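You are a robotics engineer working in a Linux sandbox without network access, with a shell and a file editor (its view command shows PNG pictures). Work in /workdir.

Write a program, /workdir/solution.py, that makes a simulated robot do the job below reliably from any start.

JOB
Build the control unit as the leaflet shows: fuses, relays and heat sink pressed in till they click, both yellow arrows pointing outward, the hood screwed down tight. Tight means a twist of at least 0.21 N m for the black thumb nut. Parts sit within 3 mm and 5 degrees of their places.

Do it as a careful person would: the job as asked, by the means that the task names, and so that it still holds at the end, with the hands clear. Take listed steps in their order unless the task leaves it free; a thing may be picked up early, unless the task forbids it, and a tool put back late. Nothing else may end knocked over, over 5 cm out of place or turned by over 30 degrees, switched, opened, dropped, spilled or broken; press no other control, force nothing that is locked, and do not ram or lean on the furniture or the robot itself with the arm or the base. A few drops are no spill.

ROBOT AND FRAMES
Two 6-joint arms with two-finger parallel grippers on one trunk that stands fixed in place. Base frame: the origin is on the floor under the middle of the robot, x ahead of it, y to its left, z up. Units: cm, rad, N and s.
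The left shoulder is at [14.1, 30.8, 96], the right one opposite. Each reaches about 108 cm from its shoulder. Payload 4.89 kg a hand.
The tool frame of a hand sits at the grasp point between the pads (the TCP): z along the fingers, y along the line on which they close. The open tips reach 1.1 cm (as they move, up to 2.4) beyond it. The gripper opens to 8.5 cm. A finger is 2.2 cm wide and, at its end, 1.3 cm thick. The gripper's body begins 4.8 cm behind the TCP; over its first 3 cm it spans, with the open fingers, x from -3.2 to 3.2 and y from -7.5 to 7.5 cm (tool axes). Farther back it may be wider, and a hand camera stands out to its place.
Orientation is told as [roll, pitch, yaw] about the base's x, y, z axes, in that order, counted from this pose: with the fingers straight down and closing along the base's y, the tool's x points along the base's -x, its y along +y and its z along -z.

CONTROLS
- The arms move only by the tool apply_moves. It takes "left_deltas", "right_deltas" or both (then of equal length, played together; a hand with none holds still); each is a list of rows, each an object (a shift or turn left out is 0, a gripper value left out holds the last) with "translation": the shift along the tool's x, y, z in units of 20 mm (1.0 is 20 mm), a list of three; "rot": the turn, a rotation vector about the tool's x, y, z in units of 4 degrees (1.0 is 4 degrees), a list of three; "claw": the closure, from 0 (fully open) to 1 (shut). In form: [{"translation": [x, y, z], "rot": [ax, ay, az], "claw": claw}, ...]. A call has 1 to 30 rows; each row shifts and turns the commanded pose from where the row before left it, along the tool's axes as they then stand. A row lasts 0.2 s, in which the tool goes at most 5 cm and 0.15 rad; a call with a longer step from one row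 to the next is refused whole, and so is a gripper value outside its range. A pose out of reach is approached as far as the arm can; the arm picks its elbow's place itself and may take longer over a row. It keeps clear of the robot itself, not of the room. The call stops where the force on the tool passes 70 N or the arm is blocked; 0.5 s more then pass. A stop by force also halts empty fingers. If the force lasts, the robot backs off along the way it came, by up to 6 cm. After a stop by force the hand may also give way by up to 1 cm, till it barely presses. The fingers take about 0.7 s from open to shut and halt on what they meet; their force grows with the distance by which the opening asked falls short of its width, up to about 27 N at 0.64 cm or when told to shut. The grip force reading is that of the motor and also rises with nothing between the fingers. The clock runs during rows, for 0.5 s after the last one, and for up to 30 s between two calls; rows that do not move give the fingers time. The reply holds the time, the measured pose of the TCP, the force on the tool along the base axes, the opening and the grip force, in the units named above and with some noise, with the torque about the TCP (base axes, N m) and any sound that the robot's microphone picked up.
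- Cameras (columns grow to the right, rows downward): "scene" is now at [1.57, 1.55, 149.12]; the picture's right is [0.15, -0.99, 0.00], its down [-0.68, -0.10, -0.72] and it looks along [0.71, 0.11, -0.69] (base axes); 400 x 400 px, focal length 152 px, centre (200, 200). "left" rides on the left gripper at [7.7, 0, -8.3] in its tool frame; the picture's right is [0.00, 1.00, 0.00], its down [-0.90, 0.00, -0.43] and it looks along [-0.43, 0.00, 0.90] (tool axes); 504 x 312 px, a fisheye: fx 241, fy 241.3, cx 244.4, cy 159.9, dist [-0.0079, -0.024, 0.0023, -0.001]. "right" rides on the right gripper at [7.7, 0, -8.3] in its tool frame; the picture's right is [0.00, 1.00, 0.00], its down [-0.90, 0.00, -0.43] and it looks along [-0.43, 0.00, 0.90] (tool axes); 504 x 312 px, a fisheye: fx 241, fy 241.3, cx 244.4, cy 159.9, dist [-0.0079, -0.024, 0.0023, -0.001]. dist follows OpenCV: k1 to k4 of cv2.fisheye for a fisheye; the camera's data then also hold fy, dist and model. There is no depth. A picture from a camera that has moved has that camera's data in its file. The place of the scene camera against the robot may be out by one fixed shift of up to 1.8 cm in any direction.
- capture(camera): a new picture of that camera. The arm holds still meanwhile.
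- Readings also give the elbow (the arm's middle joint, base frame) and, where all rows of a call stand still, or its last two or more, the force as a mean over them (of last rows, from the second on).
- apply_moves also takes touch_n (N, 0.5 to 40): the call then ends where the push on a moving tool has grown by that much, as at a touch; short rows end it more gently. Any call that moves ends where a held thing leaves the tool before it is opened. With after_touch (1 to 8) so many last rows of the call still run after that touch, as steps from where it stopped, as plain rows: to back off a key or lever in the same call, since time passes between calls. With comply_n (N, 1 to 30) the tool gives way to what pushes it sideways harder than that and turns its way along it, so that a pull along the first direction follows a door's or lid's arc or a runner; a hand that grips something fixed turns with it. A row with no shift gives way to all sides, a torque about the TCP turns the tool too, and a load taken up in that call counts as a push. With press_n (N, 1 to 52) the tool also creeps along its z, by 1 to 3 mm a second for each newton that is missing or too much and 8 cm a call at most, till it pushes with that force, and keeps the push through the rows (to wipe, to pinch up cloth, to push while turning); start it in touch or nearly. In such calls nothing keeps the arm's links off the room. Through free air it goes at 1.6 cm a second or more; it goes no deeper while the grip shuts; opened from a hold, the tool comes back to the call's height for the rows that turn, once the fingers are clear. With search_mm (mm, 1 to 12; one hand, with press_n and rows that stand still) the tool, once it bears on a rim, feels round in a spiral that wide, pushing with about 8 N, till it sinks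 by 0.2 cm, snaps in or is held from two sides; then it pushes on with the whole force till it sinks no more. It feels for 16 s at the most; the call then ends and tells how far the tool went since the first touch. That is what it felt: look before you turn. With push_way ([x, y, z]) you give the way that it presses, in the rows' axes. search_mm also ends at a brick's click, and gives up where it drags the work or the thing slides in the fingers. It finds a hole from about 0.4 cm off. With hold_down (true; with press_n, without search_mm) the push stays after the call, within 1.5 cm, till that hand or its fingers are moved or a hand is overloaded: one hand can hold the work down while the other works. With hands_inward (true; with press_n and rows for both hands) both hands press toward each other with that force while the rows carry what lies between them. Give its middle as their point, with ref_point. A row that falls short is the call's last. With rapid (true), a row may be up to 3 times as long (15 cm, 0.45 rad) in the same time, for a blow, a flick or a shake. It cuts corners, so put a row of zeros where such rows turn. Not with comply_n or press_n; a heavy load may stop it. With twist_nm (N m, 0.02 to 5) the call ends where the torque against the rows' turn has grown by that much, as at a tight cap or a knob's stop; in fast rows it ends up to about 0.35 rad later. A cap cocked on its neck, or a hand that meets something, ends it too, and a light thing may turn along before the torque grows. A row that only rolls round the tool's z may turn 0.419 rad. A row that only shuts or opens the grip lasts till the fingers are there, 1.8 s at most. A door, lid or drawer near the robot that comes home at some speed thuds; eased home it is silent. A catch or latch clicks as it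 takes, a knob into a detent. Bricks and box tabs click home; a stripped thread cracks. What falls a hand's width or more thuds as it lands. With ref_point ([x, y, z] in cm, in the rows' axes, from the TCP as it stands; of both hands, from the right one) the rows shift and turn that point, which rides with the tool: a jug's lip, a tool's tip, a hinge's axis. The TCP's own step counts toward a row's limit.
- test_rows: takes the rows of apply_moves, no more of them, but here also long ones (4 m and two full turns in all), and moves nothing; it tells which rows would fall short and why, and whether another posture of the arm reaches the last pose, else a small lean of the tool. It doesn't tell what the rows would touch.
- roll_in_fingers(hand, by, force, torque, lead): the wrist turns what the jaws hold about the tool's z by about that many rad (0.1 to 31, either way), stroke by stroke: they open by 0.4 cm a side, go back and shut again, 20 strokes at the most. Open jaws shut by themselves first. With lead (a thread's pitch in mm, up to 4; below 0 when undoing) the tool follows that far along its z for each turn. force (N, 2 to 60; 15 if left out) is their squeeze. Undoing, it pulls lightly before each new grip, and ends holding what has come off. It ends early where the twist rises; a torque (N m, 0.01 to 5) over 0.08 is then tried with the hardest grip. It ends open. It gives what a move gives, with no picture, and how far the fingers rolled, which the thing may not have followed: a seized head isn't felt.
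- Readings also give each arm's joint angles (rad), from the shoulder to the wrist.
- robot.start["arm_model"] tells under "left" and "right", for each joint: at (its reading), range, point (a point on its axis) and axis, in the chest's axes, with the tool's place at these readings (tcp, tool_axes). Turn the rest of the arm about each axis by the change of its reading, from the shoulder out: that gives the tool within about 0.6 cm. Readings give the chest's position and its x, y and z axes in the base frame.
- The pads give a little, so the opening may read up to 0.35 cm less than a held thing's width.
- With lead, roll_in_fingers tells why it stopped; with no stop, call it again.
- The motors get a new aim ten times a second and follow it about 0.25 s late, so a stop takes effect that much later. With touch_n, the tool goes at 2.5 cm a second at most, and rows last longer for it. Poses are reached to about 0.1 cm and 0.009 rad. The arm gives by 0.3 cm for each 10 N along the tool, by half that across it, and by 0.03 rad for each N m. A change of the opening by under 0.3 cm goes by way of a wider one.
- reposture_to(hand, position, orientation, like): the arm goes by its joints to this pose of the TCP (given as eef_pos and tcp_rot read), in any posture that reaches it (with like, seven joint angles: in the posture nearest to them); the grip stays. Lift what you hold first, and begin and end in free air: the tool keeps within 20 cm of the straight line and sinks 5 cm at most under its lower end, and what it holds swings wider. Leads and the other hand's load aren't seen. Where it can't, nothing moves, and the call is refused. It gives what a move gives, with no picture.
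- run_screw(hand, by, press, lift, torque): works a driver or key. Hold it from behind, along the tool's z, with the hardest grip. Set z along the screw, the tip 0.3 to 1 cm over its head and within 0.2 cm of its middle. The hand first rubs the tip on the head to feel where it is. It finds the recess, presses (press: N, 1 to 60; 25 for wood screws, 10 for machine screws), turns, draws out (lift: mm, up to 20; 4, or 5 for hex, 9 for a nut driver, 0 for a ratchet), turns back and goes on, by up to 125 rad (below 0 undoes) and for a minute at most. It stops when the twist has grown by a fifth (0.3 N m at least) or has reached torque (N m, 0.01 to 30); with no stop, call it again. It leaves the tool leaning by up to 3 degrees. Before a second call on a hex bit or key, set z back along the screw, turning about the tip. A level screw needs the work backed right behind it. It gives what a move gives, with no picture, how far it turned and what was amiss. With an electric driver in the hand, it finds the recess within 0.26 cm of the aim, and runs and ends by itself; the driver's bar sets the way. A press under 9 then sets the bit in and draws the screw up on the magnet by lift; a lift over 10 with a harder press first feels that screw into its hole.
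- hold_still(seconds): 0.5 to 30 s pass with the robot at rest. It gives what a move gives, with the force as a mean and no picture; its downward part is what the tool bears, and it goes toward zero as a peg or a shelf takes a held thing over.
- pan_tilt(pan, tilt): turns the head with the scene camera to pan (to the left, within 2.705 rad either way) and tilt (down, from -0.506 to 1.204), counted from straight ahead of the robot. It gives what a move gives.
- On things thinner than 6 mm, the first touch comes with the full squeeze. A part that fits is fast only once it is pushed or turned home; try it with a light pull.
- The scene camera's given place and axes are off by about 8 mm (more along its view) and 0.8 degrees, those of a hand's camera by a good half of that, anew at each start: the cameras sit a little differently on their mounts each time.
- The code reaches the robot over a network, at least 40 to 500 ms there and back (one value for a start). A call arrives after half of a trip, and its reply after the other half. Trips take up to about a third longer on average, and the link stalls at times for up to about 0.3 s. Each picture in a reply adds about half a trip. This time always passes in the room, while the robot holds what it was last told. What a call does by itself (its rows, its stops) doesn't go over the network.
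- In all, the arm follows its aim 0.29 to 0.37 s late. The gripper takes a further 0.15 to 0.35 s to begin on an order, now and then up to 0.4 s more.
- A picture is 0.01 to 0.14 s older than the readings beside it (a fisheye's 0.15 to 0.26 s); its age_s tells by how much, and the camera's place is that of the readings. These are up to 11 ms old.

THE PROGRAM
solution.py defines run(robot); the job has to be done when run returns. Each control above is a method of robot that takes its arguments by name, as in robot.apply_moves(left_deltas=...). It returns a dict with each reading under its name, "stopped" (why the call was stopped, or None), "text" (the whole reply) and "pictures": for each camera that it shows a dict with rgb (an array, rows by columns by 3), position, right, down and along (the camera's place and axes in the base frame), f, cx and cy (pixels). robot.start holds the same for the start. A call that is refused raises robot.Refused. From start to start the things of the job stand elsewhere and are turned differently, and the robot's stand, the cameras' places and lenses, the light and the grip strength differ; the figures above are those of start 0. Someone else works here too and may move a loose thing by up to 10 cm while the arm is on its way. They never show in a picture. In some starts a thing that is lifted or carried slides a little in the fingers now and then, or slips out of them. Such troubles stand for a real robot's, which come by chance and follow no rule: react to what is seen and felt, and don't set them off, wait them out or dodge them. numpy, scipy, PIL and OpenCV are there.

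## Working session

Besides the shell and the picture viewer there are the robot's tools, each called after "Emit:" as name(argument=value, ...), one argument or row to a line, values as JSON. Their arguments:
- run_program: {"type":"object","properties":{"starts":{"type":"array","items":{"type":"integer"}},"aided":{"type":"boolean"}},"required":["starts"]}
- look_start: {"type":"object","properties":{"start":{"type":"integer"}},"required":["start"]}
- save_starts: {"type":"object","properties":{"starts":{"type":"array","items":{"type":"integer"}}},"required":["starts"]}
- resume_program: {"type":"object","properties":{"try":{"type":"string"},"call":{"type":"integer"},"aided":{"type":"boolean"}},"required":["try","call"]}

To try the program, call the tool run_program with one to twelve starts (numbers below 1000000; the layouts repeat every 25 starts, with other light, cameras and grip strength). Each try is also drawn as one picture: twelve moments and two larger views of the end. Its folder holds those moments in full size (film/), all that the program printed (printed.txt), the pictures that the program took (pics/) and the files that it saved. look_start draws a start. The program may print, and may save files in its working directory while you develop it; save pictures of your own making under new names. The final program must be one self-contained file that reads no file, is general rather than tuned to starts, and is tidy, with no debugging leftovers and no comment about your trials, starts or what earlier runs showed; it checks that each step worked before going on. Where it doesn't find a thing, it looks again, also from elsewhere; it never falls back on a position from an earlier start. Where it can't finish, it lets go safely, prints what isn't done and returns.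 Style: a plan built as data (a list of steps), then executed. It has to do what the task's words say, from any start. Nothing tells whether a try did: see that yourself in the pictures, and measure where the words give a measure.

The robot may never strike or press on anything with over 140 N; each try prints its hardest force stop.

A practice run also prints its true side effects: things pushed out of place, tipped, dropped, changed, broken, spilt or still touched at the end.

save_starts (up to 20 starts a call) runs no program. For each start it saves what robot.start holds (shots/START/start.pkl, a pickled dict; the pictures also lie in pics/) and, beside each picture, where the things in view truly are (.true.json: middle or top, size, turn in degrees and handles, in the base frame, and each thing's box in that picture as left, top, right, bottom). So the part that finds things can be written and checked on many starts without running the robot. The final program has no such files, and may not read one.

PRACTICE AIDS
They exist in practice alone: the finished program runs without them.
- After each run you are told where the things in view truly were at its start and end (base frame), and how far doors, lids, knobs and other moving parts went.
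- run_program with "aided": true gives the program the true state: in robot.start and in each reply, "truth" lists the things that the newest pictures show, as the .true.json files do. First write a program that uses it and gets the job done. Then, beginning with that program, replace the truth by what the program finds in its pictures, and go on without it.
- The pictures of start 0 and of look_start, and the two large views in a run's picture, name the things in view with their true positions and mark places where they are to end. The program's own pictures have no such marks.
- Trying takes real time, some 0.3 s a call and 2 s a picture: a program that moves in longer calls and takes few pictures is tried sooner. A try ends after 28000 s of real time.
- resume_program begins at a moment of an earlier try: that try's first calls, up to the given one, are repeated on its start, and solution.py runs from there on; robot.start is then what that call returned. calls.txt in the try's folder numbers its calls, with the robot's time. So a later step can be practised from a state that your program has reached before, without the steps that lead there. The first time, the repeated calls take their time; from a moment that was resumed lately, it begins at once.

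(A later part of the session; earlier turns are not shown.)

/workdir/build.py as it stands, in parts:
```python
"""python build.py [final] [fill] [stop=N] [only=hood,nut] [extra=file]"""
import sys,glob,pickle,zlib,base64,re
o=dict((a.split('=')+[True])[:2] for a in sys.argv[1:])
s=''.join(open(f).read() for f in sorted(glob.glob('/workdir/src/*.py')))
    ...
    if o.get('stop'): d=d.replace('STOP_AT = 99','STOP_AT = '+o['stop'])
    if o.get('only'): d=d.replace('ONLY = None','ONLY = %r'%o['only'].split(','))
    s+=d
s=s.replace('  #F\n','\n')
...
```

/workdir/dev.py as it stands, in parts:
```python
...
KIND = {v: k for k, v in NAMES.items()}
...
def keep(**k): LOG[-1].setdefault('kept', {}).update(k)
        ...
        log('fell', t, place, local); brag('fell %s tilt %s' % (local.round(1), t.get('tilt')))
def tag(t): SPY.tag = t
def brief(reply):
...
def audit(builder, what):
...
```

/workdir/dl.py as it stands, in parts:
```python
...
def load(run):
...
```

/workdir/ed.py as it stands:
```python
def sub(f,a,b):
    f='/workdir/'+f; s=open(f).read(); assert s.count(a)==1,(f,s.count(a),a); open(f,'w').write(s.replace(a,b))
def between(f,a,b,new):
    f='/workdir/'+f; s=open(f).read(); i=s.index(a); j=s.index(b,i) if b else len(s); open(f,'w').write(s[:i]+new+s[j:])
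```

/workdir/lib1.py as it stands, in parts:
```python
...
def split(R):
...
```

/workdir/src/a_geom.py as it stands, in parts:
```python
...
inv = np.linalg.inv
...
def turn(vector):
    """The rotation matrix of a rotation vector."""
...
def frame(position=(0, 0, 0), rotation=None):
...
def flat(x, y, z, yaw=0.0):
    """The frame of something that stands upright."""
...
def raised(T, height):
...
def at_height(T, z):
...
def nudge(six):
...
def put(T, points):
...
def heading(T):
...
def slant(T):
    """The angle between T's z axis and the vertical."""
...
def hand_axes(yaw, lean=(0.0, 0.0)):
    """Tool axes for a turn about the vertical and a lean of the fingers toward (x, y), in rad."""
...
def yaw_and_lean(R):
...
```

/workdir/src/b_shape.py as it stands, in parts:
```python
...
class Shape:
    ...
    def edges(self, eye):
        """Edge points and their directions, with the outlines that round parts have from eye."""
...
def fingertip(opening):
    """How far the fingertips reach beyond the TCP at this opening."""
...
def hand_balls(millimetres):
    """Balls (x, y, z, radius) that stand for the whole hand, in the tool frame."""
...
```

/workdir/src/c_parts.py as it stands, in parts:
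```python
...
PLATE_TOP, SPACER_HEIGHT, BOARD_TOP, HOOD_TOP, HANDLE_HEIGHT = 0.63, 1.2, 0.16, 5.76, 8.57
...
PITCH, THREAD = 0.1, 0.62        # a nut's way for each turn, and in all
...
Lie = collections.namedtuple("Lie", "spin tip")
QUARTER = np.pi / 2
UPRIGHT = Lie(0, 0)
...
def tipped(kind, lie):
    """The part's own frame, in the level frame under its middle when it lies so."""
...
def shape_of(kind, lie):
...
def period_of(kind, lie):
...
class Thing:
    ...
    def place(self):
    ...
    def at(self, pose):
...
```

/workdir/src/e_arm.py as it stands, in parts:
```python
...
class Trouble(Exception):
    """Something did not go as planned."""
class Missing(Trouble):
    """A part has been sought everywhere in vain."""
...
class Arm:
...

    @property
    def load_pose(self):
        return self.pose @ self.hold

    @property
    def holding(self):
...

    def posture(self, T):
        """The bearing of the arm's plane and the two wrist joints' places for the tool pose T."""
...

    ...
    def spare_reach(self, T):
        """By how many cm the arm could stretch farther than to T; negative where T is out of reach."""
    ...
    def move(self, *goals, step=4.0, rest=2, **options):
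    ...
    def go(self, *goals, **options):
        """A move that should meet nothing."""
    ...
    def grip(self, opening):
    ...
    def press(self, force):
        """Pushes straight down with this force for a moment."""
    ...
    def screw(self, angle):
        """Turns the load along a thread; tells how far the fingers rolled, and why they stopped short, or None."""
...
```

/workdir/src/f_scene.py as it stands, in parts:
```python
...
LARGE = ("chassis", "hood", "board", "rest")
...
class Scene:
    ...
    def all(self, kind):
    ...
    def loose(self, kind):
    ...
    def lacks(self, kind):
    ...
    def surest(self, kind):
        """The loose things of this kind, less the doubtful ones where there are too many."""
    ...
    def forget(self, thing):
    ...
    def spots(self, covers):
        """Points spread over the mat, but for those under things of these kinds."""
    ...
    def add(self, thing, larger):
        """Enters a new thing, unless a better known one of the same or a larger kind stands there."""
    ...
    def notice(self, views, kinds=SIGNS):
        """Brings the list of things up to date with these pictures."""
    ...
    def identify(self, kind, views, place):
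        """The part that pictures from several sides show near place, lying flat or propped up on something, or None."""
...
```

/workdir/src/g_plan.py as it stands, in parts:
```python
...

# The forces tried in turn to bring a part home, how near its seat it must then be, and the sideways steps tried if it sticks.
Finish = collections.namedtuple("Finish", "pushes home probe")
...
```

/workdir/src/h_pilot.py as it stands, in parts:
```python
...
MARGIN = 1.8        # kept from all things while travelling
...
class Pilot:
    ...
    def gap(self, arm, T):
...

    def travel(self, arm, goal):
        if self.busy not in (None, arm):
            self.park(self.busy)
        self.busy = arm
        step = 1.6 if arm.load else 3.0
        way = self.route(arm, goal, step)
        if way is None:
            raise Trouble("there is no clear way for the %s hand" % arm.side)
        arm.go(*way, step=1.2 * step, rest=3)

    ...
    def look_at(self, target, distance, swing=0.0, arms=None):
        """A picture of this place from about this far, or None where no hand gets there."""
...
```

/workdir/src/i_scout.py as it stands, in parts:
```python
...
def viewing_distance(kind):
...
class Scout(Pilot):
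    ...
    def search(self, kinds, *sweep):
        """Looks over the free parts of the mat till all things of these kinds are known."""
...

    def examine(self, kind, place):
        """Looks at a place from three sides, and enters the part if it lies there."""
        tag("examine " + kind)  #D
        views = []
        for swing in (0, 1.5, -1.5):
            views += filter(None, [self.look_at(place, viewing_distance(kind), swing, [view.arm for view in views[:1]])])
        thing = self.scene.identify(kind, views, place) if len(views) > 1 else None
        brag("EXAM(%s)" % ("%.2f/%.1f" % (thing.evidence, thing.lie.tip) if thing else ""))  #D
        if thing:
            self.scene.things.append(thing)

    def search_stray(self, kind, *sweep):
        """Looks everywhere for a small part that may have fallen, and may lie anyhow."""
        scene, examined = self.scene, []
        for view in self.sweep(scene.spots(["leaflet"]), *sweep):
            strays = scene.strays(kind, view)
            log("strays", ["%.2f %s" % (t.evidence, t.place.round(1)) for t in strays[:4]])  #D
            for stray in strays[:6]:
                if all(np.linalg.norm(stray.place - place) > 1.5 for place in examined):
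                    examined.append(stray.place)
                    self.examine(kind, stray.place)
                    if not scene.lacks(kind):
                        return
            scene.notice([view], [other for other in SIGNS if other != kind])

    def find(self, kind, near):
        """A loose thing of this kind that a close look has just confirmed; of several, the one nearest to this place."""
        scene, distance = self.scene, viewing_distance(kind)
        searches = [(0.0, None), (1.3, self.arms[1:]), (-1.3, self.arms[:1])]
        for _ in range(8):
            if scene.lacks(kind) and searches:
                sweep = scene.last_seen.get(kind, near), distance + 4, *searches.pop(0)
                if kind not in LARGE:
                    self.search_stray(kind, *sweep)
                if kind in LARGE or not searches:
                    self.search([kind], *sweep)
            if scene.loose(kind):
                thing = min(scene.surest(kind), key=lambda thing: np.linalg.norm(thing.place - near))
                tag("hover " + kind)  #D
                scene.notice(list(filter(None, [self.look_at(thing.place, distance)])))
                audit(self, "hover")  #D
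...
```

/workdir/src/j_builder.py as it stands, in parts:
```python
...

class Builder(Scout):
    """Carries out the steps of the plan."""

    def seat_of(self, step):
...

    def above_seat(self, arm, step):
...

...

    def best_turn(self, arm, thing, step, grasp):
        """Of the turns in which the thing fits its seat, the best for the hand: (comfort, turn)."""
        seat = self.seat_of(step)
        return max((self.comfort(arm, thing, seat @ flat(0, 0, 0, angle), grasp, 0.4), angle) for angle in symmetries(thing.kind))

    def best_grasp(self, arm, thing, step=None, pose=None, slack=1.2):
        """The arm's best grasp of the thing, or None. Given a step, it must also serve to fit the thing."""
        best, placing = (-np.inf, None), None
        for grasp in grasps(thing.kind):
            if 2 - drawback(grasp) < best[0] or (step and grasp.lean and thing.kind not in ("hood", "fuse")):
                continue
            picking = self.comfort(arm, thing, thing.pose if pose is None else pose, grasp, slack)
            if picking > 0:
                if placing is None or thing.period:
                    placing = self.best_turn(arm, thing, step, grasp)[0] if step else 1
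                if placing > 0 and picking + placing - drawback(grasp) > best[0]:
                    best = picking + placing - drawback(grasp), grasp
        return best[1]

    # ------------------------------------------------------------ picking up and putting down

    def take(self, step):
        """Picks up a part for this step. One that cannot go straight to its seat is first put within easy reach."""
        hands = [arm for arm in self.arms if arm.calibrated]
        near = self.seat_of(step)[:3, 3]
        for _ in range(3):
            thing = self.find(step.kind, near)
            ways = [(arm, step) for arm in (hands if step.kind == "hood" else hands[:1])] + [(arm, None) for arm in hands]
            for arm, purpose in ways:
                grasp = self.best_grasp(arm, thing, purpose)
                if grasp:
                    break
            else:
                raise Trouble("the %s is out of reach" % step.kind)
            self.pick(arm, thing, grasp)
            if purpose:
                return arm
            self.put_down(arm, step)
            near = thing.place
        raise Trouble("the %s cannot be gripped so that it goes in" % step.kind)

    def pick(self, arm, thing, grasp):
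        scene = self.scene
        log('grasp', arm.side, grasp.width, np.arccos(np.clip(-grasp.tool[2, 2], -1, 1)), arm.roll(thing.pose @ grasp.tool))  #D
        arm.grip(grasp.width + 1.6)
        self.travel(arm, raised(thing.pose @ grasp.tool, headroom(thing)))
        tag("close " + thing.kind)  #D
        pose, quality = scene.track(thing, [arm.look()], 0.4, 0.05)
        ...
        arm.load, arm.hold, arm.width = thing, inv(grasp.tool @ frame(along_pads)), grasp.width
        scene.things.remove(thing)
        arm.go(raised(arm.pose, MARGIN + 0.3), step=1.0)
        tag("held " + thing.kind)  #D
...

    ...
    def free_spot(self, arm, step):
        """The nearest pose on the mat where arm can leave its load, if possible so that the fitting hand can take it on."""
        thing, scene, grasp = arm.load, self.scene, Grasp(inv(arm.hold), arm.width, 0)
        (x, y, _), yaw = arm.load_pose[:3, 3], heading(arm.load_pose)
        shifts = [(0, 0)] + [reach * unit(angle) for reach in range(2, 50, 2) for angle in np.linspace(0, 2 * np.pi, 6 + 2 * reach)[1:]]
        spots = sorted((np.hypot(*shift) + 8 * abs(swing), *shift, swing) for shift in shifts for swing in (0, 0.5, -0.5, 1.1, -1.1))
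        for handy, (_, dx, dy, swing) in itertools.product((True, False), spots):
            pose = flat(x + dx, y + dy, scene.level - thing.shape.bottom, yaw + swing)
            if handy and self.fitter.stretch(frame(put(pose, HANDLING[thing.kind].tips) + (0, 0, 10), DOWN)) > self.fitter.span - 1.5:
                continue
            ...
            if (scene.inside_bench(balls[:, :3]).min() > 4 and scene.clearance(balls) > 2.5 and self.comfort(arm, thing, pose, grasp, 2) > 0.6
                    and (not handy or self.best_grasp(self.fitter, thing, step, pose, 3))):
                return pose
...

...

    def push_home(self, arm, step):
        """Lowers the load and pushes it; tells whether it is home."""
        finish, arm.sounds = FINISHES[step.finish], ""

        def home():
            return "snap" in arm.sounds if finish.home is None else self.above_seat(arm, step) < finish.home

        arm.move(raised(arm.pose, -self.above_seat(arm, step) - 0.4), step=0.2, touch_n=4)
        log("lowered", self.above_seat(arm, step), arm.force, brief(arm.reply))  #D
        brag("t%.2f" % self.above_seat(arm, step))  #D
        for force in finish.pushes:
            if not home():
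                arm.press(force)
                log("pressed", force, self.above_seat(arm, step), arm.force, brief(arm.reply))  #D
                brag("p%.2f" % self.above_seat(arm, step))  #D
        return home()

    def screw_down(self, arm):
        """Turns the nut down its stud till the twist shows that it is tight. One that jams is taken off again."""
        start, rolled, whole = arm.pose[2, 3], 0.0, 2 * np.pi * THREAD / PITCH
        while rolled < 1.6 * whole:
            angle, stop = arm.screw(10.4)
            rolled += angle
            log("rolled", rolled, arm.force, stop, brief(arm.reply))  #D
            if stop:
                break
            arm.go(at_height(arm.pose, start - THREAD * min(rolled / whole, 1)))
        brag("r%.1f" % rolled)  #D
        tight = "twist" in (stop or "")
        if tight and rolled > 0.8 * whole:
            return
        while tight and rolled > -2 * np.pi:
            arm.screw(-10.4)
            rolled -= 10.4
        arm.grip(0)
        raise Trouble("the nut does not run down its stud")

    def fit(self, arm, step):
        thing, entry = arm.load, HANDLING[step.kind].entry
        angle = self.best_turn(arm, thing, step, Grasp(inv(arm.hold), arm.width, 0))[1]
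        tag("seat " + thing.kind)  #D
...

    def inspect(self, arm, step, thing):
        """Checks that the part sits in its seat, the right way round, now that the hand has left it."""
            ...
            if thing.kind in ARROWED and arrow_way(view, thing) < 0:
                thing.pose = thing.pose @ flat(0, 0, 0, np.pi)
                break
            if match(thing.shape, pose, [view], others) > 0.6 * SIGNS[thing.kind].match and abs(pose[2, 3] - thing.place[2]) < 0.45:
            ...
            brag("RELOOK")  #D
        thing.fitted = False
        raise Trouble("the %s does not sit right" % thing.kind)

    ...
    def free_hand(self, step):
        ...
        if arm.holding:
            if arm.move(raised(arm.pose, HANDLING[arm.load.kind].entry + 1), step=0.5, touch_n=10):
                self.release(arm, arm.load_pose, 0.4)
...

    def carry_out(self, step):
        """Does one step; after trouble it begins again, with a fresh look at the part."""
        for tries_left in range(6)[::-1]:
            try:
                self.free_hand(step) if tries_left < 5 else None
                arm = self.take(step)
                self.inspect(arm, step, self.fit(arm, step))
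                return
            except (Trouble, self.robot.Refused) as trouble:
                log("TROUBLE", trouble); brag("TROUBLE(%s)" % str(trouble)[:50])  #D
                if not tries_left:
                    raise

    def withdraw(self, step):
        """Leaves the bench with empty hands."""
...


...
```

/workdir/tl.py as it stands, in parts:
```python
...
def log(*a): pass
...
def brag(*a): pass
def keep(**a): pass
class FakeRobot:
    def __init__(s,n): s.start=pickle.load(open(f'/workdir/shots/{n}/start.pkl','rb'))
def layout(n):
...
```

```bash
cd /workdir; cat > /tmp/e3.py <<'E'
from ed import *
between('src/i_scout.py','    def examine(',None,'''    def examine(self, kind, place):
        """The part that pictures from three sides show at this place, or None."""
        tag("examine " + kind)  #D
        views = []
        for swing in (0, 1.5, -1.5):
            views += filter(None, [self.look_at(place, viewing_distance(kind), swing, [view.arm for view in views[:1]])])
        thing = self.scene.identify(kind, views, place) if len(views) > 1 else None
        brag("EXAM(%s)" % ("%.2f/%.1f/%.2f" % (thing.evidence, thing.lie.tip, slant(thing.pose)) if thing else ""))  #D
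        return thing

    def search_stray(self, kind, *sweep):
        """Looks everywhere for a small part that may have fallen and may lie anyhow; gives it, or None."""
        scene, examined = self.scene, []
        for view in self.sweep(scene.spots(["leaflet"]), *sweep):
            strays = scene.strays(kind, view)
            log("strays", ["%.2f %s" % (t.evidence, t.place.round(1)) for t in strays[:4]])  #D
            for stray in strays[:6]:
                if all(np.linalg.norm(stray.place - place) > 1.5 for place in examined):
                    examined.append(stray.place)
                    if thing := self.examine(kind, stray.place):
                        scene.things.append(thing)
                        return thing
        return None

    def find(self, kind, near):
        """A loose thing of this kind that a close look has just confirmed: a lost one, else the one nearest to this place."""
        scene, distance = self.scene, viewing_distance(kind)
        searches = [(0.0, None), (1.3, self.arms[1:]), (-1.3, self.arms[:1])]
        for _ in range(8):
            if scene.lacks(kind) and searches:
                sweep = scene.last_seen.get(kind, near), distance + 4, *searches.pop(0)
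                if kind not in LARGE and (stray := self.search_stray(kind, *sweep)):
                    return stray
                if kind in LARGE or not searches:
                    self.search([kind], *sweep)
            if scene.loose(kind):
                thing = min(scene.surest(kind), key=lambda thing: np.linalg.norm(thing.place - near))
                tag("hover " + kind)  #D
                scene.notice(list(filter(None, [self.look_at(thing.place, distance)])))
                audit(self, "hover")  #D
                if thing in scene.things:
                    return thing
        raise Missing("no %s is in sight" % kind)
''')

between('src/g_plan.py','# The forces tried in turn',None,'''# The forces tried in turn to bring a part to its seat, how near it must come (None: it must click),
# and the size of the sideways steps that are tried if it sticks at the entry.
Finish = collections.namedtuple("Finish", "pushes home probe")

FINISHES = {
    "set": Finish((7, 9), 0.3, 0.15),
    "click": Finish((9, 14, 19, 24), None, 0.15),
    "screw": Finish((6, 8), THREAD + 0.2, 0.22),
}
PROBES = [(0, 0), (1, 0), (-1, 0), (0, 0.8), (0, -0.8), (2, 0), (-2, 0)]
THUMB_PUSHES = (20, 30)

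# Where the fingertips go in the part's frame, its widths along y and x (None: not to be gripped so),
# how far above its seat it is clear of what guides it in, and from which height down it is surely guided.
Handling = collections.namedtuple("Handling", "tips widths entry guided")

HANDLING = {
    "spacer": Handling((0, 0, 0.2), (1.18, None), 2.17, 0.9),
    "board": Handling((-0.6, 0, 0.9), (2.8, None), 0.97, 0.4),
    "fuse": Handling((0, 0, -0.35), (1.0, None), 0.6, 0.2),
    "sink": Handling((0, 0, 1.0), (2.2, 3.0), 0.46, 0.25),
    "relay": Handling((0, 0, 1.1), (2.1, 2.8), 0.57, 0.3),
    "inlet": Handling((0, 0, 1.5), (5.0, 2.0), 0.93, 0.45),
    "fan": Handling((0, 0, 3.0), (5.0, 1.5), 1.09, 0.55),
    "hood": Handling((0, 0, 6.9), (1.14, None), 1.65, 0.6),
    "nut": Handling((0, 0, 0.55), (2.76, None), 1.41, THREAD + 0.33),
}

# The tool's pose in the part's frame, the width between the pads and how far the fingers lean along the pads.
# A grasp that serves to set a toppled part up also has that part's next lie, and the frame that goes with it.
Grasp = collections.namedtuple("Grasp", "tool width lean next_lie next_frame", defaults=(0, None, None))

LEANS = (0, 0.2, -0.2, 0.35, -0.35, 0.5, -0.5, 0.65, -0.65, 0.78, -0.78)


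def handling(kind, lie):
    if lie == UPRIGHT:
        return HANDLING[kind]
    length, width, height = shape_of(kind, lie).extent
    return Handling((0, 0, max(0.15, height - 2.2)), (2 * width, None if lie.tip % QUARTER else 2 * length), None, None)


def headroom(thing):
    """How far the hand must rise from its grasp for the fingertips to pass over the thing."""
    return thing.shape.extent[2] - handling(thing.kind, thing.lie).tips[2] + 0.8


def symmetries(period):
    return np.arange(0, 2 * np.pi - 0.01, period or np.pi / 12)


def drawback(grasp):
    if grasp.next_lie:
        return abs(abs(grasp.lean) - 1)
    return 3 * slant(grasp.tool) - abs(grasp.lean) + 0.1 * grasp.width


def tool_at(tips, yaw, lean, width):
    """The tool's pose with leaning fingers, the pads' lowest corners staying at the height of tips."""
    corner = np.copysign(1.1, lean)
    return frame(tips, hand_axes(yaw)) @ nudge((corner - 1.3 * lean, 0, 0, 0, -lean, 0)) @ frame((-corner, 0, -fingertip(width)))


@functools.lru_cache(None)
def grasps(kind, lie, cramped):
    """The ways to grip a part, the plainest first. In cramped places the pads may also hold it by their edges."""
    tips, widths = handling(kind, lie)[:2]
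    turns = (0, np.pi) if period_of(kind, lie) else symmetries(0)
    rolls = {"fuse": (0, 0.2, -0.2), "hood": (0, 0.2, -0.2, 0.4, -0.4, 0.6, -0.6)}.get(kind, (0,))
    leans = LEANS[3:7] if kind == "fuse" and not cramped else LEANS
    shifts = [(aside, 0, -up) for up in (0, 0.2) for aside in (0, 0.8, -0.8)] if cramped else [(0, 0, 0)]
    bar = frame((0, 0, HANDLE_HEIGHT if kind == "hood" else 0))
    found = [Grasp(bar @ nudge((0, 0, 0, roll, 0, 0)) @ inv(bar) @ tool_at(put(frame(tips, hand_axes(yaw)), shift), yaw, lean, width), width, lean)
             for side, width in zip((0, QUARTER), widths) if width
             for shift, yaw, roll, lean in itertools.product(shifts, np.add(turns, side), rolls, leans)]
    return sorted(found, key=drawback)


@functools.lru_cache(None)
def rightings(kind, lie):
    """The grasps, from the side of a toppled part's top, that allow to tip it back by up to a quarter turn."""
    tips, (width, _) = handling(kind, lie)[:2]
    next_lie = Lie(lie.spin, lie.tip - QUARTER) if lie.tip > QUARTER else UPRIGHT
    found = []
    for angle, (yaw, side), share in itertools.product(symmetries(period_of(kind, lie)), ((0, -1), (np.pi, 1)), (0.67, 0.58, 0.5, 0.4)):
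        lean, spin = side * share * (lie.tip - next_lie.tip), flat(0, 0, 0, angle)
        found.append(Grasp(spin @ tool_at(tips, yaw, lean, width), width, lean, next_lie, spin @ tipped(kind, lie) @ inv(tipped(kind, next_lie))))
    return sorted(found, key=drawback)
''')
E
python /tmp/e3.py; python - <<'E'
from tl import *
for k,l in (('spacer',Lie(0,QUARTER)),('nut',Lie(0,0.82)),('nut',Lie(0,np.pi)),('relay',Lie(QUARTER,QUARTER))):
    print(k,l,shape_of(k,l).extent,handling(k,l)[:2])
    for g in rightings(k,l)[:8]:
        after=inv(g.next_frame)@g.tool
        low=lambda T:(lambda b:(put(T,b[:,:3])[:,2]-b[:,3]))(hand_balls(round(g.width*10)))
        big=hand_balls(round(g.width*10))[:,3]>1
        print('  lean %.2f z %s cam %s big %.1f | after z %s big %.1f all %.2f'%(g.lean,g.tool[:3,2].round(2),g.tool[:3,0].round(2),low(g.tool)[big].min(),after[:3,2].round(2),low(after)[big].min(),low(after).min()))
E
```

```text
spacer Lie(spin=0, tip=1.5707963267948966) [0.55  0.589 1.178] ((0, 0, 0.15), (np.float64(1.178936780121524), np.float64(1.1)))
  lean -1.05 z [-0.87  0.   -0.5 ] cam [-0.5   0.    0.87] big 1.7 | after z [ 0.5   0.   -0.87] big 2.4 all -0.63
  lean 1.05 z [-0.87  0.   -0.5 ] cam [ 0.5  -0.   -0.87] big -2.3 | after z [ 0.5   0.   -0.87] big 2.4 all -0.63
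  lean -1.05 z [ 0.87 -0.   -0.5 ] cam [ 0.5  -0.    0.87] big 1.7 | after z [ 0.5  -0.   -0.87] big 2.4 all -0.63
  lean 1.05 z [ 0.87 -0.   -0.5 ] cam [-0.5   0.   -0.87] big -2.3 | after z [ 0.5   0.   -0.87] big 2.4 all -0.63
  lean -0.91 z [-0.79  0.   -0.61] cam [-0.61  0.    0.79] big 2.3 | after z [ 0.61  0.   -0.79] big 1.9 all -0.68
  lean 0.91 z [-0.79  0.   -0.61] cam [ 0.61 -0.   -0.79] big -0.4 | after z [ 0.61  0.   -0.79] big 2.0 all -0.68
  lean -0.91 z [ 0.79 -0.   -0.61] cam [ 0.61 -0.    0.79] big 2.3 | after z [ 0.61 -0.   -0.79] big 1.9 all -0.68
  lean 0.91 z [ 0.79 -0.   -0.61] cam [-0.61  0.   -0.79] big -0.4 | after z [ 0.61  0.   -0.79] big 2.0 all -0.68
nut Lie(spin=0, tip=0.82) [1.399 1.369 2.814] ((0, 0, np.float64(0.6136617910135675)), (np.float64(2.738959641248367), None))
  lean -0.55 z [-0.52  0.   -0.85] cam [-0.85  0.    0.52] big 3.8 | after z [ 0.27  0.   -0.96] big 4.0 all 0.49
  lean 0.55 z [-0.52  0.   -0.85] cam [ 0.85 -0.   -0.52] big 3.8 | after z [ 0.27  0.   -0.96] big 4.0 all 0.49
  lean -0.48 z [-0.46  0.   -0.89] cam [-0.89  0.    0.46] big 3.9 | after z [ 0.34  0.   -0.94] big 3.8 all 0.43
  lean 0.48 z [-0.46  0.   -0.89] cam [ 0.89 -0.   -0.46] big 3.9 | after z [ 0.34  0.   -0.94] big 3.8 all 0.43
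  lean -0.41 z [-0.4   0.   -0.92] cam [-0.92  0.    0.4 ] big 4.0 | after z [ 0.4   0.   -0.92] big 3.7 all 0.37
  lean 0.41 z [-0.4   0.   -0.92] cam [ 0.92 -0.   -0.4 ] big 4.0 | after z [ 0.4   0.   -0.92] big 3.7 all 0.37
  lean -0.33 z [-0.32  0.   -0.95] cam [-0.95  0.    0.32] big 4.1 | after z [ 0.47  0.   -0.88] big 3.4 all 0.31
  lean 0.33 z [-0.32  0.   -0.95] cam [ 0.95 -0.   -0.32] big 4.1 | after z [ 0.47  0.   -0.88] big 3.4 all 0.31
nut Lie(spin=0, tip=3.141592653589793) [1.369 1.369 1.84 ] ((0, 0, 0.15), (np.float64(2.738959641248367), np.float64(2.737919677513644)))
  lean -1.05 z [-0.87  0.   -0.5 ] cam [-0.5   0.    0.87] big 1.7 | after z [ 0.5   0.   -0.87] big 3.3 all 0.19
  lean 1.05 z [-0.87  0.   -0.5 ] cam [ 0.5  -0.   -0.87] big -2.4 | after z [ 0.5   0.   -0.87] big 3.3 all 0.19
  lean -1.05 z [-0.84 -0.22 -0.5 ] cam [-0.48 -0.13  0.87] big 1.7 | after z [ 0.5   0.   -0.87] big 3.3 all 0.19
  lean 1.05 z [-0.84 -0.22 -0.5 ] cam [ 0.48  0.13 -0.87] big -2.4 | after z [ 0.5   0.   -0.87] big 3.3 all 0.19
  lean -1.05 z [-0.75 -0.43 -0.5 ] cam [-0.43 -0.25  0.87] big 1.7 | after z [ 0.5   0.   -0.87] big 3.3 all 0.19
  lean 1.05 z [-0.75 -0.43 -0.5 ] cam [ 0.43  0.25 -0.87] big -2.4 | after z [ 0.5   0.   -0.87] big 3.3 all 0.19
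  lean -1.05 z [-0.61 -0.61 -0.5 ] cam [-0.35 -0.35  0.87] big 1.7 | after z [ 0.5   0.   -0.87] big 3.3 all 0.19
  lean 1.05 z [-0.61 -0.61 -0.5 ] cam [ 0.35  0.35 -0.87] big -2.4 | after z [ 0.5   0.   -0.87] big 3.3 all 0.19
relay Lie(spin=1.5707963267948966, tip=1.5707963267948966) [1.22  1.385 2.08 ] ((0, 0, 0.15), (np.float64(2.77), np.float64(2.44)))
  lean -1.05 z [-0.87  0.   -0.5 ] cam [-0.5   0.    0.87] big 1.7 | after z [ 0.   -0.5  -0.87] big 3.1 all 0.05
  lean 1.05 z [-0.87  0.   -0.5 ] cam [ 0.5  -0.   -0.87] big -2.4 | after z [ 0.   -0.5  -0.87] big 3.1 all 0.05
  lean -0.91 z [-0.79  0.   -0.61] cam [-0.61  0.    0.79] big 2.3 | after z [ 0.   -0.61 -0.79] big 2.6 all -0.01
  lean 0.91 z [-0.79  0.   -0.61] cam [ 0.61 -0.   -0.79] big -0.4 | after z [ 0.   -0.61 -0.79] big 2.7 all -0.01
  lean -0.79 z [-0.71  0.   -0.71] cam [-0.71  0.    0.71] big 2.7 | after z [ 0.   -0.71 -0.71] big 0.9 all -0.05
  lean 0.79 z [-0.71  0.   -0.71] cam [ 0.71 -0.   -0.71] big 1.3 | after z [ 0.   -0.71 -0.71] big 2.3 all -0.05
  lean -0.63 z [-0.59  0.   -0.81] cam [-0.81  0.    0.59] big 3.2 | after z [ 0.   -0.81 -0.59] big -1.3 all -1.27
  lean 0.63 z [-0.59  0.   -0.81] cam [ 0.81 -0.   -0.59] big 3.2 | after z [ 0.   -0.81 -0.59] big 1.7 all -0.08
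```

```bash
cd /workdir; cat > /tmp/e4.py <<'E'
from ed import *
sub('src/g_plan.py','''    for angle, (yaw, side), share in itertools.product(symmetries(period_of(kind, lie)), ((0, -1), (np.pi, 1)), (0.67, 0.58, 0.5, 0.4)):
        lean, spin = side * share * (lie.tip - next_lie.tip), flat(0, 0, 0, angle)
''','''    for angle, (yaw, share) in itertools.product(symmetries(period_of(kind, lie)), ((0, -0.67), (0, -0.58), (np.pi, 0.5))):
        lean, spin = share * (lie.tip - next_lie.tip), flat(0, 0, 0, angle)
''')
f='src/j_builder.py'
between(f,'    def best_turn(','    def pick(','''    def best_turn(self, arm, thing, step, grasp):
        """Of the turns in which the thing fits its seat, the best for the hand: (comfort, turn)."""
        seat = self.seat_of(step)
        return max((self.comfort(arm, thing, seat @ flat(0, 0, 0, angle), grasp, 0.4), angle) for angle in symmetries(thing.period))

    def best_grasp(self, arm, thing, options, slack, step=None):
        """The best of these grasps for the arm, or None. Given a step, it must also serve to fit the thing."""
        best, placing = (-np.inf, None), None
        for grasp in options:
            if 2 - drawback(grasp) < best[0]:
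                break
            picking = self.comfort(arm, thing, thing.pose, grasp, slack)
            if picking > 0:
                if placing is None or thing.period:
                    placing = self.best_turn(arm, thing, step, grasp)[0] if step else 1
                if placing > 0 and picking + placing - drawback(grasp) > best[0]:
                    best = picking + placing - drawback(grasp), grasp
        return best[1]

    def onward_grasp(self, arm, thing, step, slack):
        """A grasp with which the arm can fit the thing, or set it up if it is toppled; or None."""
        if thing.lie != UPRIGHT:
            return self.best_grasp(arm, thing, rightings(thing.kind, thing.lie), slack)
        options = [grasp for grasp in grasps(thing.kind, UPRIGHT, False) if thing.kind in ("hood", "fuse") or not grasp.lean]
        return self.best_grasp(arm, thing, options, slack, step)

    def choose(self, thing, step):
        """The arm, the grasp and the slack with which to pick the thing up, and whether it can then be fitted at once."""
        hands = [arm for arm in self.arms if arm.calibrated]
        if slant(thing.pose) < 0.1:
            for arm in hands if thing.kind == "hood" or thing.lie != UPRIGHT else hands[:1]:
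                if grasp := self.onward_grasp(arm, thing, step, 1.2):
                    return arm, grasp, 1.2, thing.lie == UPRIGHT
        for (cramped, slack), arm in itertools.product(((False, 1.2), (True, 1.2), (True, 0.5)), hands):
            if grasp := self.best_grasp(arm, thing, grasps(thing.kind, thing.lie, cramped), slack):
                return arm, grasp, slack, False
        self.scene.forget(thing)
        raise Trouble("the %s is out of reach" % thing.kind)

    # ------------------------------------------------------------ picking up and putting down

    def take(self, step):
        """Picks up a part for this step. One that cannot go straight to its seat is first set up within easy reach."""
        near = self.seat_of(step)[:3, 3]
        for _ in range(6):
            thing = self.find(step.kind, near)
            arm, grasp, slack, ready = self.choose(thing, step)
            steady = thing.lie == UPRIGHT and slant(thing.pose) < 0.1
            self.pick(arm, thing, grasp, slack)
            if ready:
                return arm
            if grasp.next_lie:
                brag("RIGHT%.2f" % grasp.lean)  #D
                arm.hold = arm.hold @ grasp.next_frame
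                thing = arm.load = Thing(thing.kind, arm.load_pose, grasp.next_lie)
            self.put_down(arm, step)
            near = thing.place
            if not steady:
                self.scene.forget(thing)
        raise Trouble("the %s cannot be gripped so that it goes in" % step.kind)

''')
sub(f,'def pick(self, arm, thing, grasp):','def pick(self, arm, thing, grasp, slack):')
sub(f,'''grasp.width, np.arccos(np.clip(-grasp.tool[2, 2], -1, 1)), arm.roll(''','''grasp.width, slant(grasp.tool), slack, arm.roll(''')
sub(f,'''        arm.grip(grasp.width + 1.6)
        self.travel(arm, raised(thing.pose @ grasp.tool, headroom(thing)))
''','''        self.travel(arm, raised(thing.pose @ grasp.tool, headroom(thing)), grasp.width + 1.3 * slack)
        scene.forget(thing)
''')
sub(f,'''        scene.things.remove(thing)
        arm.go(raised(arm.pose, MARGIN''','''        arm.go(raised(arm.pose, MARGIN''')
sub(f,'''Grasp(inv(arm.hold), arm.width, 0)
        (x''','''Grasp(inv(arm.hold), arm.width)
        (x''')
sub(f,'for swing in (0, 0.5, -0.5, 1.1, -1.1))','for swing in SWINGS)')
sub(f,'put(pose, HANDLING[thing.kind].tips) + (0, 0, 10)','put(pose, tips) + (0, 0, 10)')
sub(f,'''heading(arm.load_pose)
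''','''heading(arm.load_pose)
        tips = handling(thing.kind, thing.lie).tips
''')
sub(f,'(x, y, _), yaw = arm.load_pose[:3, 3], heading','(x, y, _), yaw = arm.load_pose[:3, 3], heading')
sub(f,'self.best_grasp(self.fitter, thing, step, pose, 3)','self.onward_grasp(self.fitter, thing.at(pose), step, 3)')
sub(f,'''class Builder(Scout):''','''ATTEMPTS = 8
SWINGS = (0, 0.5, -0.5, 1.1, -1.1, 1.8, -1.8, 2.6, -2.6)        # turns that a part may be given when it is put down


class Builder(Scout):''')
between(f,'    def push_home(','    def inspect(','''    def push_home(self, arm, step):
        """Lowers the load and pushes it; tells whether it has entered its seat."""
        finish, arm.sounds = FINISHES[step.finish], ""
        arm.move(raised(arm.pose, -self.above_seat(arm, step) - 0.4), step=0.2, touch_n=4)
        log("lowered", self.above_seat(arm, step), arm.force, brief(arm.reply))  #D
        brag("t%.2f" % self.above_seat(arm, step))  #D
        for force in finish.pushes:
            if not (arm.clicked if finish.home is None else self.above_seat(arm, step) < finish.home):
                arm.press(force)
                log("pressed", force, self.above_seat(arm, step), arm.force, brief(arm.reply))  #D
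                brag("p%.2f" % self.above_seat(arm, step))  #D
        return arm.clicked or self.above_seat(arm, step) < HANDLING[step.kind].guided

    def insert(self, arm, step):
        """Brings the load into its seat, feeling about for it if need be; gives the pose that it has there."""
        thing, entry = arm.load, HANDLING[step.kind].entry
        angle = self.best_turn(arm, thing, step, Grasp(inv(arm.hold), arm.width))[1]
        tag("seat " + thing.kind)  #D
        goal = self.seat_of(step) @ flat(0, 0, 0, angle) @ inv(arm.hold)
        lift = next((lift for lift in entry + 0.7 + np.arange(12) if self.gap(arm, raised(goal, lift)) > 0.2), entry + 0.7)
        self.travel(arm, raised(goal, lift))
        self.align(arm, step, angle)
        if lift > entry + 1:
            arm.go(raised(arm.pose, entry + 0.7 - self.above_seat(arm, step)), step=0.5, touch_n=6, rest=3)
            self.align(arm, step, angle)
        height = arm.pose[2, 3]
        for offset in np.array(PROBES) * FINISHES[step.finish].probe:
            if offset.any():
                brag("probe")  #D
                arm.go(at_height(arm.pose, height), step=0.5, touch_n=10, rest=3)
                self.align(arm, step, angle)
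                arm.go(arm.pose @ frame((*offset, 0)), step=0.5, rest=3)
            if self.push_home(arm, step):
                return self.seat_of(step) @ flat(0, 0, 0, angle)
        raise Trouble("the %s does not go in" % thing.kind)

    def thumb(self, arm, thing):
        """Presses on a part in its socket with the shut fingers, in the middle and toward each end, till it clicks."""
        arm.grip(0)
        axes = hand_axes(yaw_and_lean(arm.pose)[0])
        for along in (0, 0.8, -0.8):
            if arm.clicked:
                break
            above = frame(put(thing.pose, (along, 0, thing.shape.extent[2] + fingertip(0) + 1)), axes)
            arm.go(above, step=1.0)
            arm.move(raised(above, -1.4), step=0.2, touch_n=4)
            for force in THUMB_PUSHES:
                if not arm.clicked:
                    arm.press(force)
                    log("thumb", along, force, arm.pose[2, 3] - above[2, 3] + 1, arm.force, brief(arm.reply)); brag("TH%.2f" % (arm.pose[2, 3] - above[2, 3] + 1))  #D
            arm.go(above, step=1.0)

    def screw_down(self, arm, step):
        """Turns the nut down its stud till the twist shows that it is tight. One that jams is taken off again."""
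        lowest = self.seat_of(step)[2, 3] + HANDLING[step.kind].tips[2] + fingertip(arm.width)
        rolled, whole = 0.0, 2 * np.pi * THREAD / PITCH
        while rolled < 1.8 * whole:
            angle, stop = arm.screw(10.4)
            rolled += angle
            log("rolled", rolled, arm.force, stop, brief(arm.reply))  #D
            if stop:
                break
            arm.go(at_height(arm.pose, lowest + THREAD * max(1 - rolled / whole, 0)))
        brag("r%.1f" % rolled)  #D
        tight = "twist" in (stop or "")
        if tight and rolled > 0.8 * whole:
            return
        while tight and rolled > -2 * np.pi:
            arm.screw(-10.4)
            rolled -= 10.4
        arm.grip(0)
        raise Trouble("the nut does not run down its stud")

    def fit(self, arm, step):
        """Fits the load. A click or the twist shows that it is home; where there is neither, a picture has to."""
        thing, pose = arm.load, self.insert(arm, step)
        if step.finish == "screw":
            self.screw_down(arm, step)
        thing.fitted = True
        self.release(arm, pose, 0.4)
        if step.finish == "click" and not arm.clicked:
            self.thumb(arm, thing)
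            if not arm.clicked:
                print("No click was heard from a %s." % thing.kind)
        if step.finish != "screw" and not arm.clicked:
            self.inspect(arm, step, thing)

''')
sub(f,'''        thing.fitted = False
        raise Trouble("the %s does not sit right"''','''        self.scene.forget(thing)
        raise Trouble("the %s does not sit right"''')
sub(f,'''                thing.pose = thing.pose @ flat(0, 0, 0, np.pi)
                break''','''                break''')
sub(f,'HANDLING[arm.load.kind].entry + 1','HANDLING[step.kind].entry + 1')
between(f,'    def carry_out(','    def withdraw(','''    def carry_out(self, step):
        """Does one step; after trouble it begins again, with a fresh look at the part."""
        for attempt in range(1, ATTEMPTS + 1):
            try:
                if attempt > 1:
                    self.free_hand(step)
                self.fit(self.take(step), step)
                return
            except (Trouble, self.robot.Refused) as trouble:
                log("TROUBLE", trouble); brag("TROUBLE(%s)" % str(trouble)[:40].replace("the ", ""))  #D
                if attempt == ATTEMPTS or isinstance(trouble, Missing):
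                    raise

''')
sub('src/e_arm.py','''    def posture(self''','''    @property
    def clicked(self):
        return "snap" in self.sounds

    def posture(self''')
sub('src/h_pilot.py','''    def travel(self, arm, goal):
''','''    def travel(self, arm, goal, opening=None):
''')
sub('src/h_pilot.py','''        self.busy = arm
        step =''','''        self.busy = arm
        if opening:
            arm.grip(opening)
        step =''')
sub('src/h_pilot.py','''        arm.go(*way, step''','''        induce(self, arm, way, step)  #D
        arm.go(*way, step''')
sub('dev.py','def tag(t)','''def fell(kind, place):
    c = [t for t in SPY.truth or [] if KIND.get(t['name']) == kind]
    if not c: return ''
    t = min(c, key=lambda t: np.linalg.norm(t['centre'] - place)); return 'TRUE %s yaw %s tilt %s' % (t['centre'], t['yaw'], t.get('tilt'))
DROPS = {}; DROPPED = collections.Counter(); RNG = None
def induce(builder, arm, way, step):
    global RNG
    if RNG is None: RNG = np.random.default_rng(int(abs(builder.scene.level) * 1e6) % 2 ** 31)
    number = max(STATES, default=-1)
    if not arm.load or not SPY.tag.startswith('seat') or DROPPED[number] or RNG.random() > DROPS.get(arm.load.kind, 0): return
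    DROPPED[number] += 1
    line = [T for leg in zip([arm.pose] + way, way) for T in arm.between(*leg, 1.2 * step)]
    if len(line) < 4: return
    k = int(RNG.integers(1, len(line) - 2)); arm.go(*line[:k], step=1.3 * step, rest=0)
    T = arm.pose; kind = arm.load.kind
    if kind not in ('hood', 'board'):
        for _ in range(5):
            U = frame(arm.load_pose[:3, 3] + (0, 0, 0.5), turn(np.r_[RNG.normal(0, 0.35, 2), 0])) @ frame(-arm.load_pose[:3, 3]) @ T
            if builder.gap(arm, U) > 0.8 and arm.spare_reach(U) > 0.5: arm.go(U, rest=2); break
    SPY._r.apply_moves(**{arm.side + '_deltas': [{'claw': float(np.clip(1 - (arm.width + 2) / 8.5, 0, 1))}, {}, {}]})
    arm.go(*line[k:k + 2], step=1.3 * step); arm.grip(0)
    raise Trouble('DROP %s' % kind)
def tag(t)''')
sub('build.py',"    if o.get('only')","    if o.get('drops'): d=d.replace('DROPS = {}','DROPS = %r'%{k.split(':')[0]:float(k.split(':')[1]) for k in o['drops'].split(',')})\n    if o.get('only')")
sub('tl.py','def keep(**a): pass','def keep(**a): pass\ndef induce(*a): pass\ndef fell(*a): return ""')
E
python /tmp/e4.py; cat t7.py; python -c "import sys; print(sys.version)"; grep -n "search(" src/*.py
```

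```text
"""kinematic dry run of the routes on the 25 layouts"""
from tl import *
def go(s,*goals,**o):
    s.rows=0; last=s.pose
    for g in goals: s.rows+=len(s.between(last,g,o.get('step',4))); last=g
    s.top=max(g[2,3] for g in goals)-s.pose[2,3]; s.pose=goals[-1]
Arm.go=go; Arm.look=lambda s:True
def grip(s,o): s.opening=o
Arm.grip=grip
for n in map(int,sys.argv[1:] or range(25)):
    t0=time.time(); b=fake_builder(n); out=[]
    for a in b.arms: a.pose=frame((42,np.copysign(36,a.shoulder[1]),108),hand_axes(0)); a.calibrated=True
    hands=sorted(b.arms,key=lambda a:a is not b.fitter)
    for step in PLAN:
        if not b.scene.loose(step.kind):
            t=Thing(step.kind,b.seat_of(step)); t.fitted=True; b.scene.things.append(t); continue
        t=b.scene.loose(step.kind)[0]
        try:
          for _ in range(3):
            if not b.look_at(t.place,viewing_distance(t.kind)): out.append('**nolook '+t.kind)
            ways=[(arm,step) for arm in (hands if step.kind=="hood" else hands[:1])]+[(arm,None) for arm in hands]
            for a,purpose in ways:
                g=b.best_grasp(a,t,purpose)
                if g: break
            else: raise Trouble('no grasp')
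            a.grip(g.width+1.6); b.travel(a,raised(t.pose@g.tool,headroom(t)))
            a.load,a.hold,a.width,a.opening=t,inv(g.tool),g.width,g.width; b.scene.things.remove(t); a.pose=raised(t.pose@g.tool,MARGIN+0.3)
            if purpose: break
            sp=b.free_spot(a,step); b.travel(a,raised(sp,MARGIN+0.3)@inv(a.hold)); out.append('down-'+t.kind); a.pose=sp@inv(a.hold); b.release(a,sp,1.6)
          entry=HANDLING[t.kind].entry; angle=b.best_turn(a,t,step,g)[1]; goal=b.seat_of(step)@flat(0,0,0,angle)@inv(a.hold)
          lift=next((lift for lift in entry+0.7+np.arange(12) if b.gap(a,raised(goal,lift))>0.2),entry+0.7)
          b.travel(a,raised(goal,lift)); out.append('%s %d/%.0f'%(t.kind[:2],a.rows,a.top))
          a.pose=goal; t.fitted=True; b.release(a,b.seat_of(step)@flat(0,0,0,angle),0.4); b.travel(a,a.drawn_in(raised(a.pose,5))); a.opening=8.5
        except Trouble as e:
            out.append('**%s %s'%(t.kind,e)); t.pose,t.fitted=b.seat_of(step),True
            if t not in b.scene.things: b.scene.things.append(t)
            for a in b.arms: a.load=None; a.pose=frame((42,np.copysign(36,a.shoulder[1]),108),hand_axes(0))
    b.park(b.busy)
    print(n,b.fitter.side,'%.0fs'%(time.time()-t0),' '.join(out),flush=True)
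3.13.15 (main, Aug  5 2026, 12:25:43) [GCC 15.3.0]
src/i_scout.py:73:        self.search(STOCK, chassis.place, 25)
src/i_scout.py:112:    def search(self, kinds, *sweep):
src/i_scout.py:153:                    self.search([kind], *sweep)
```

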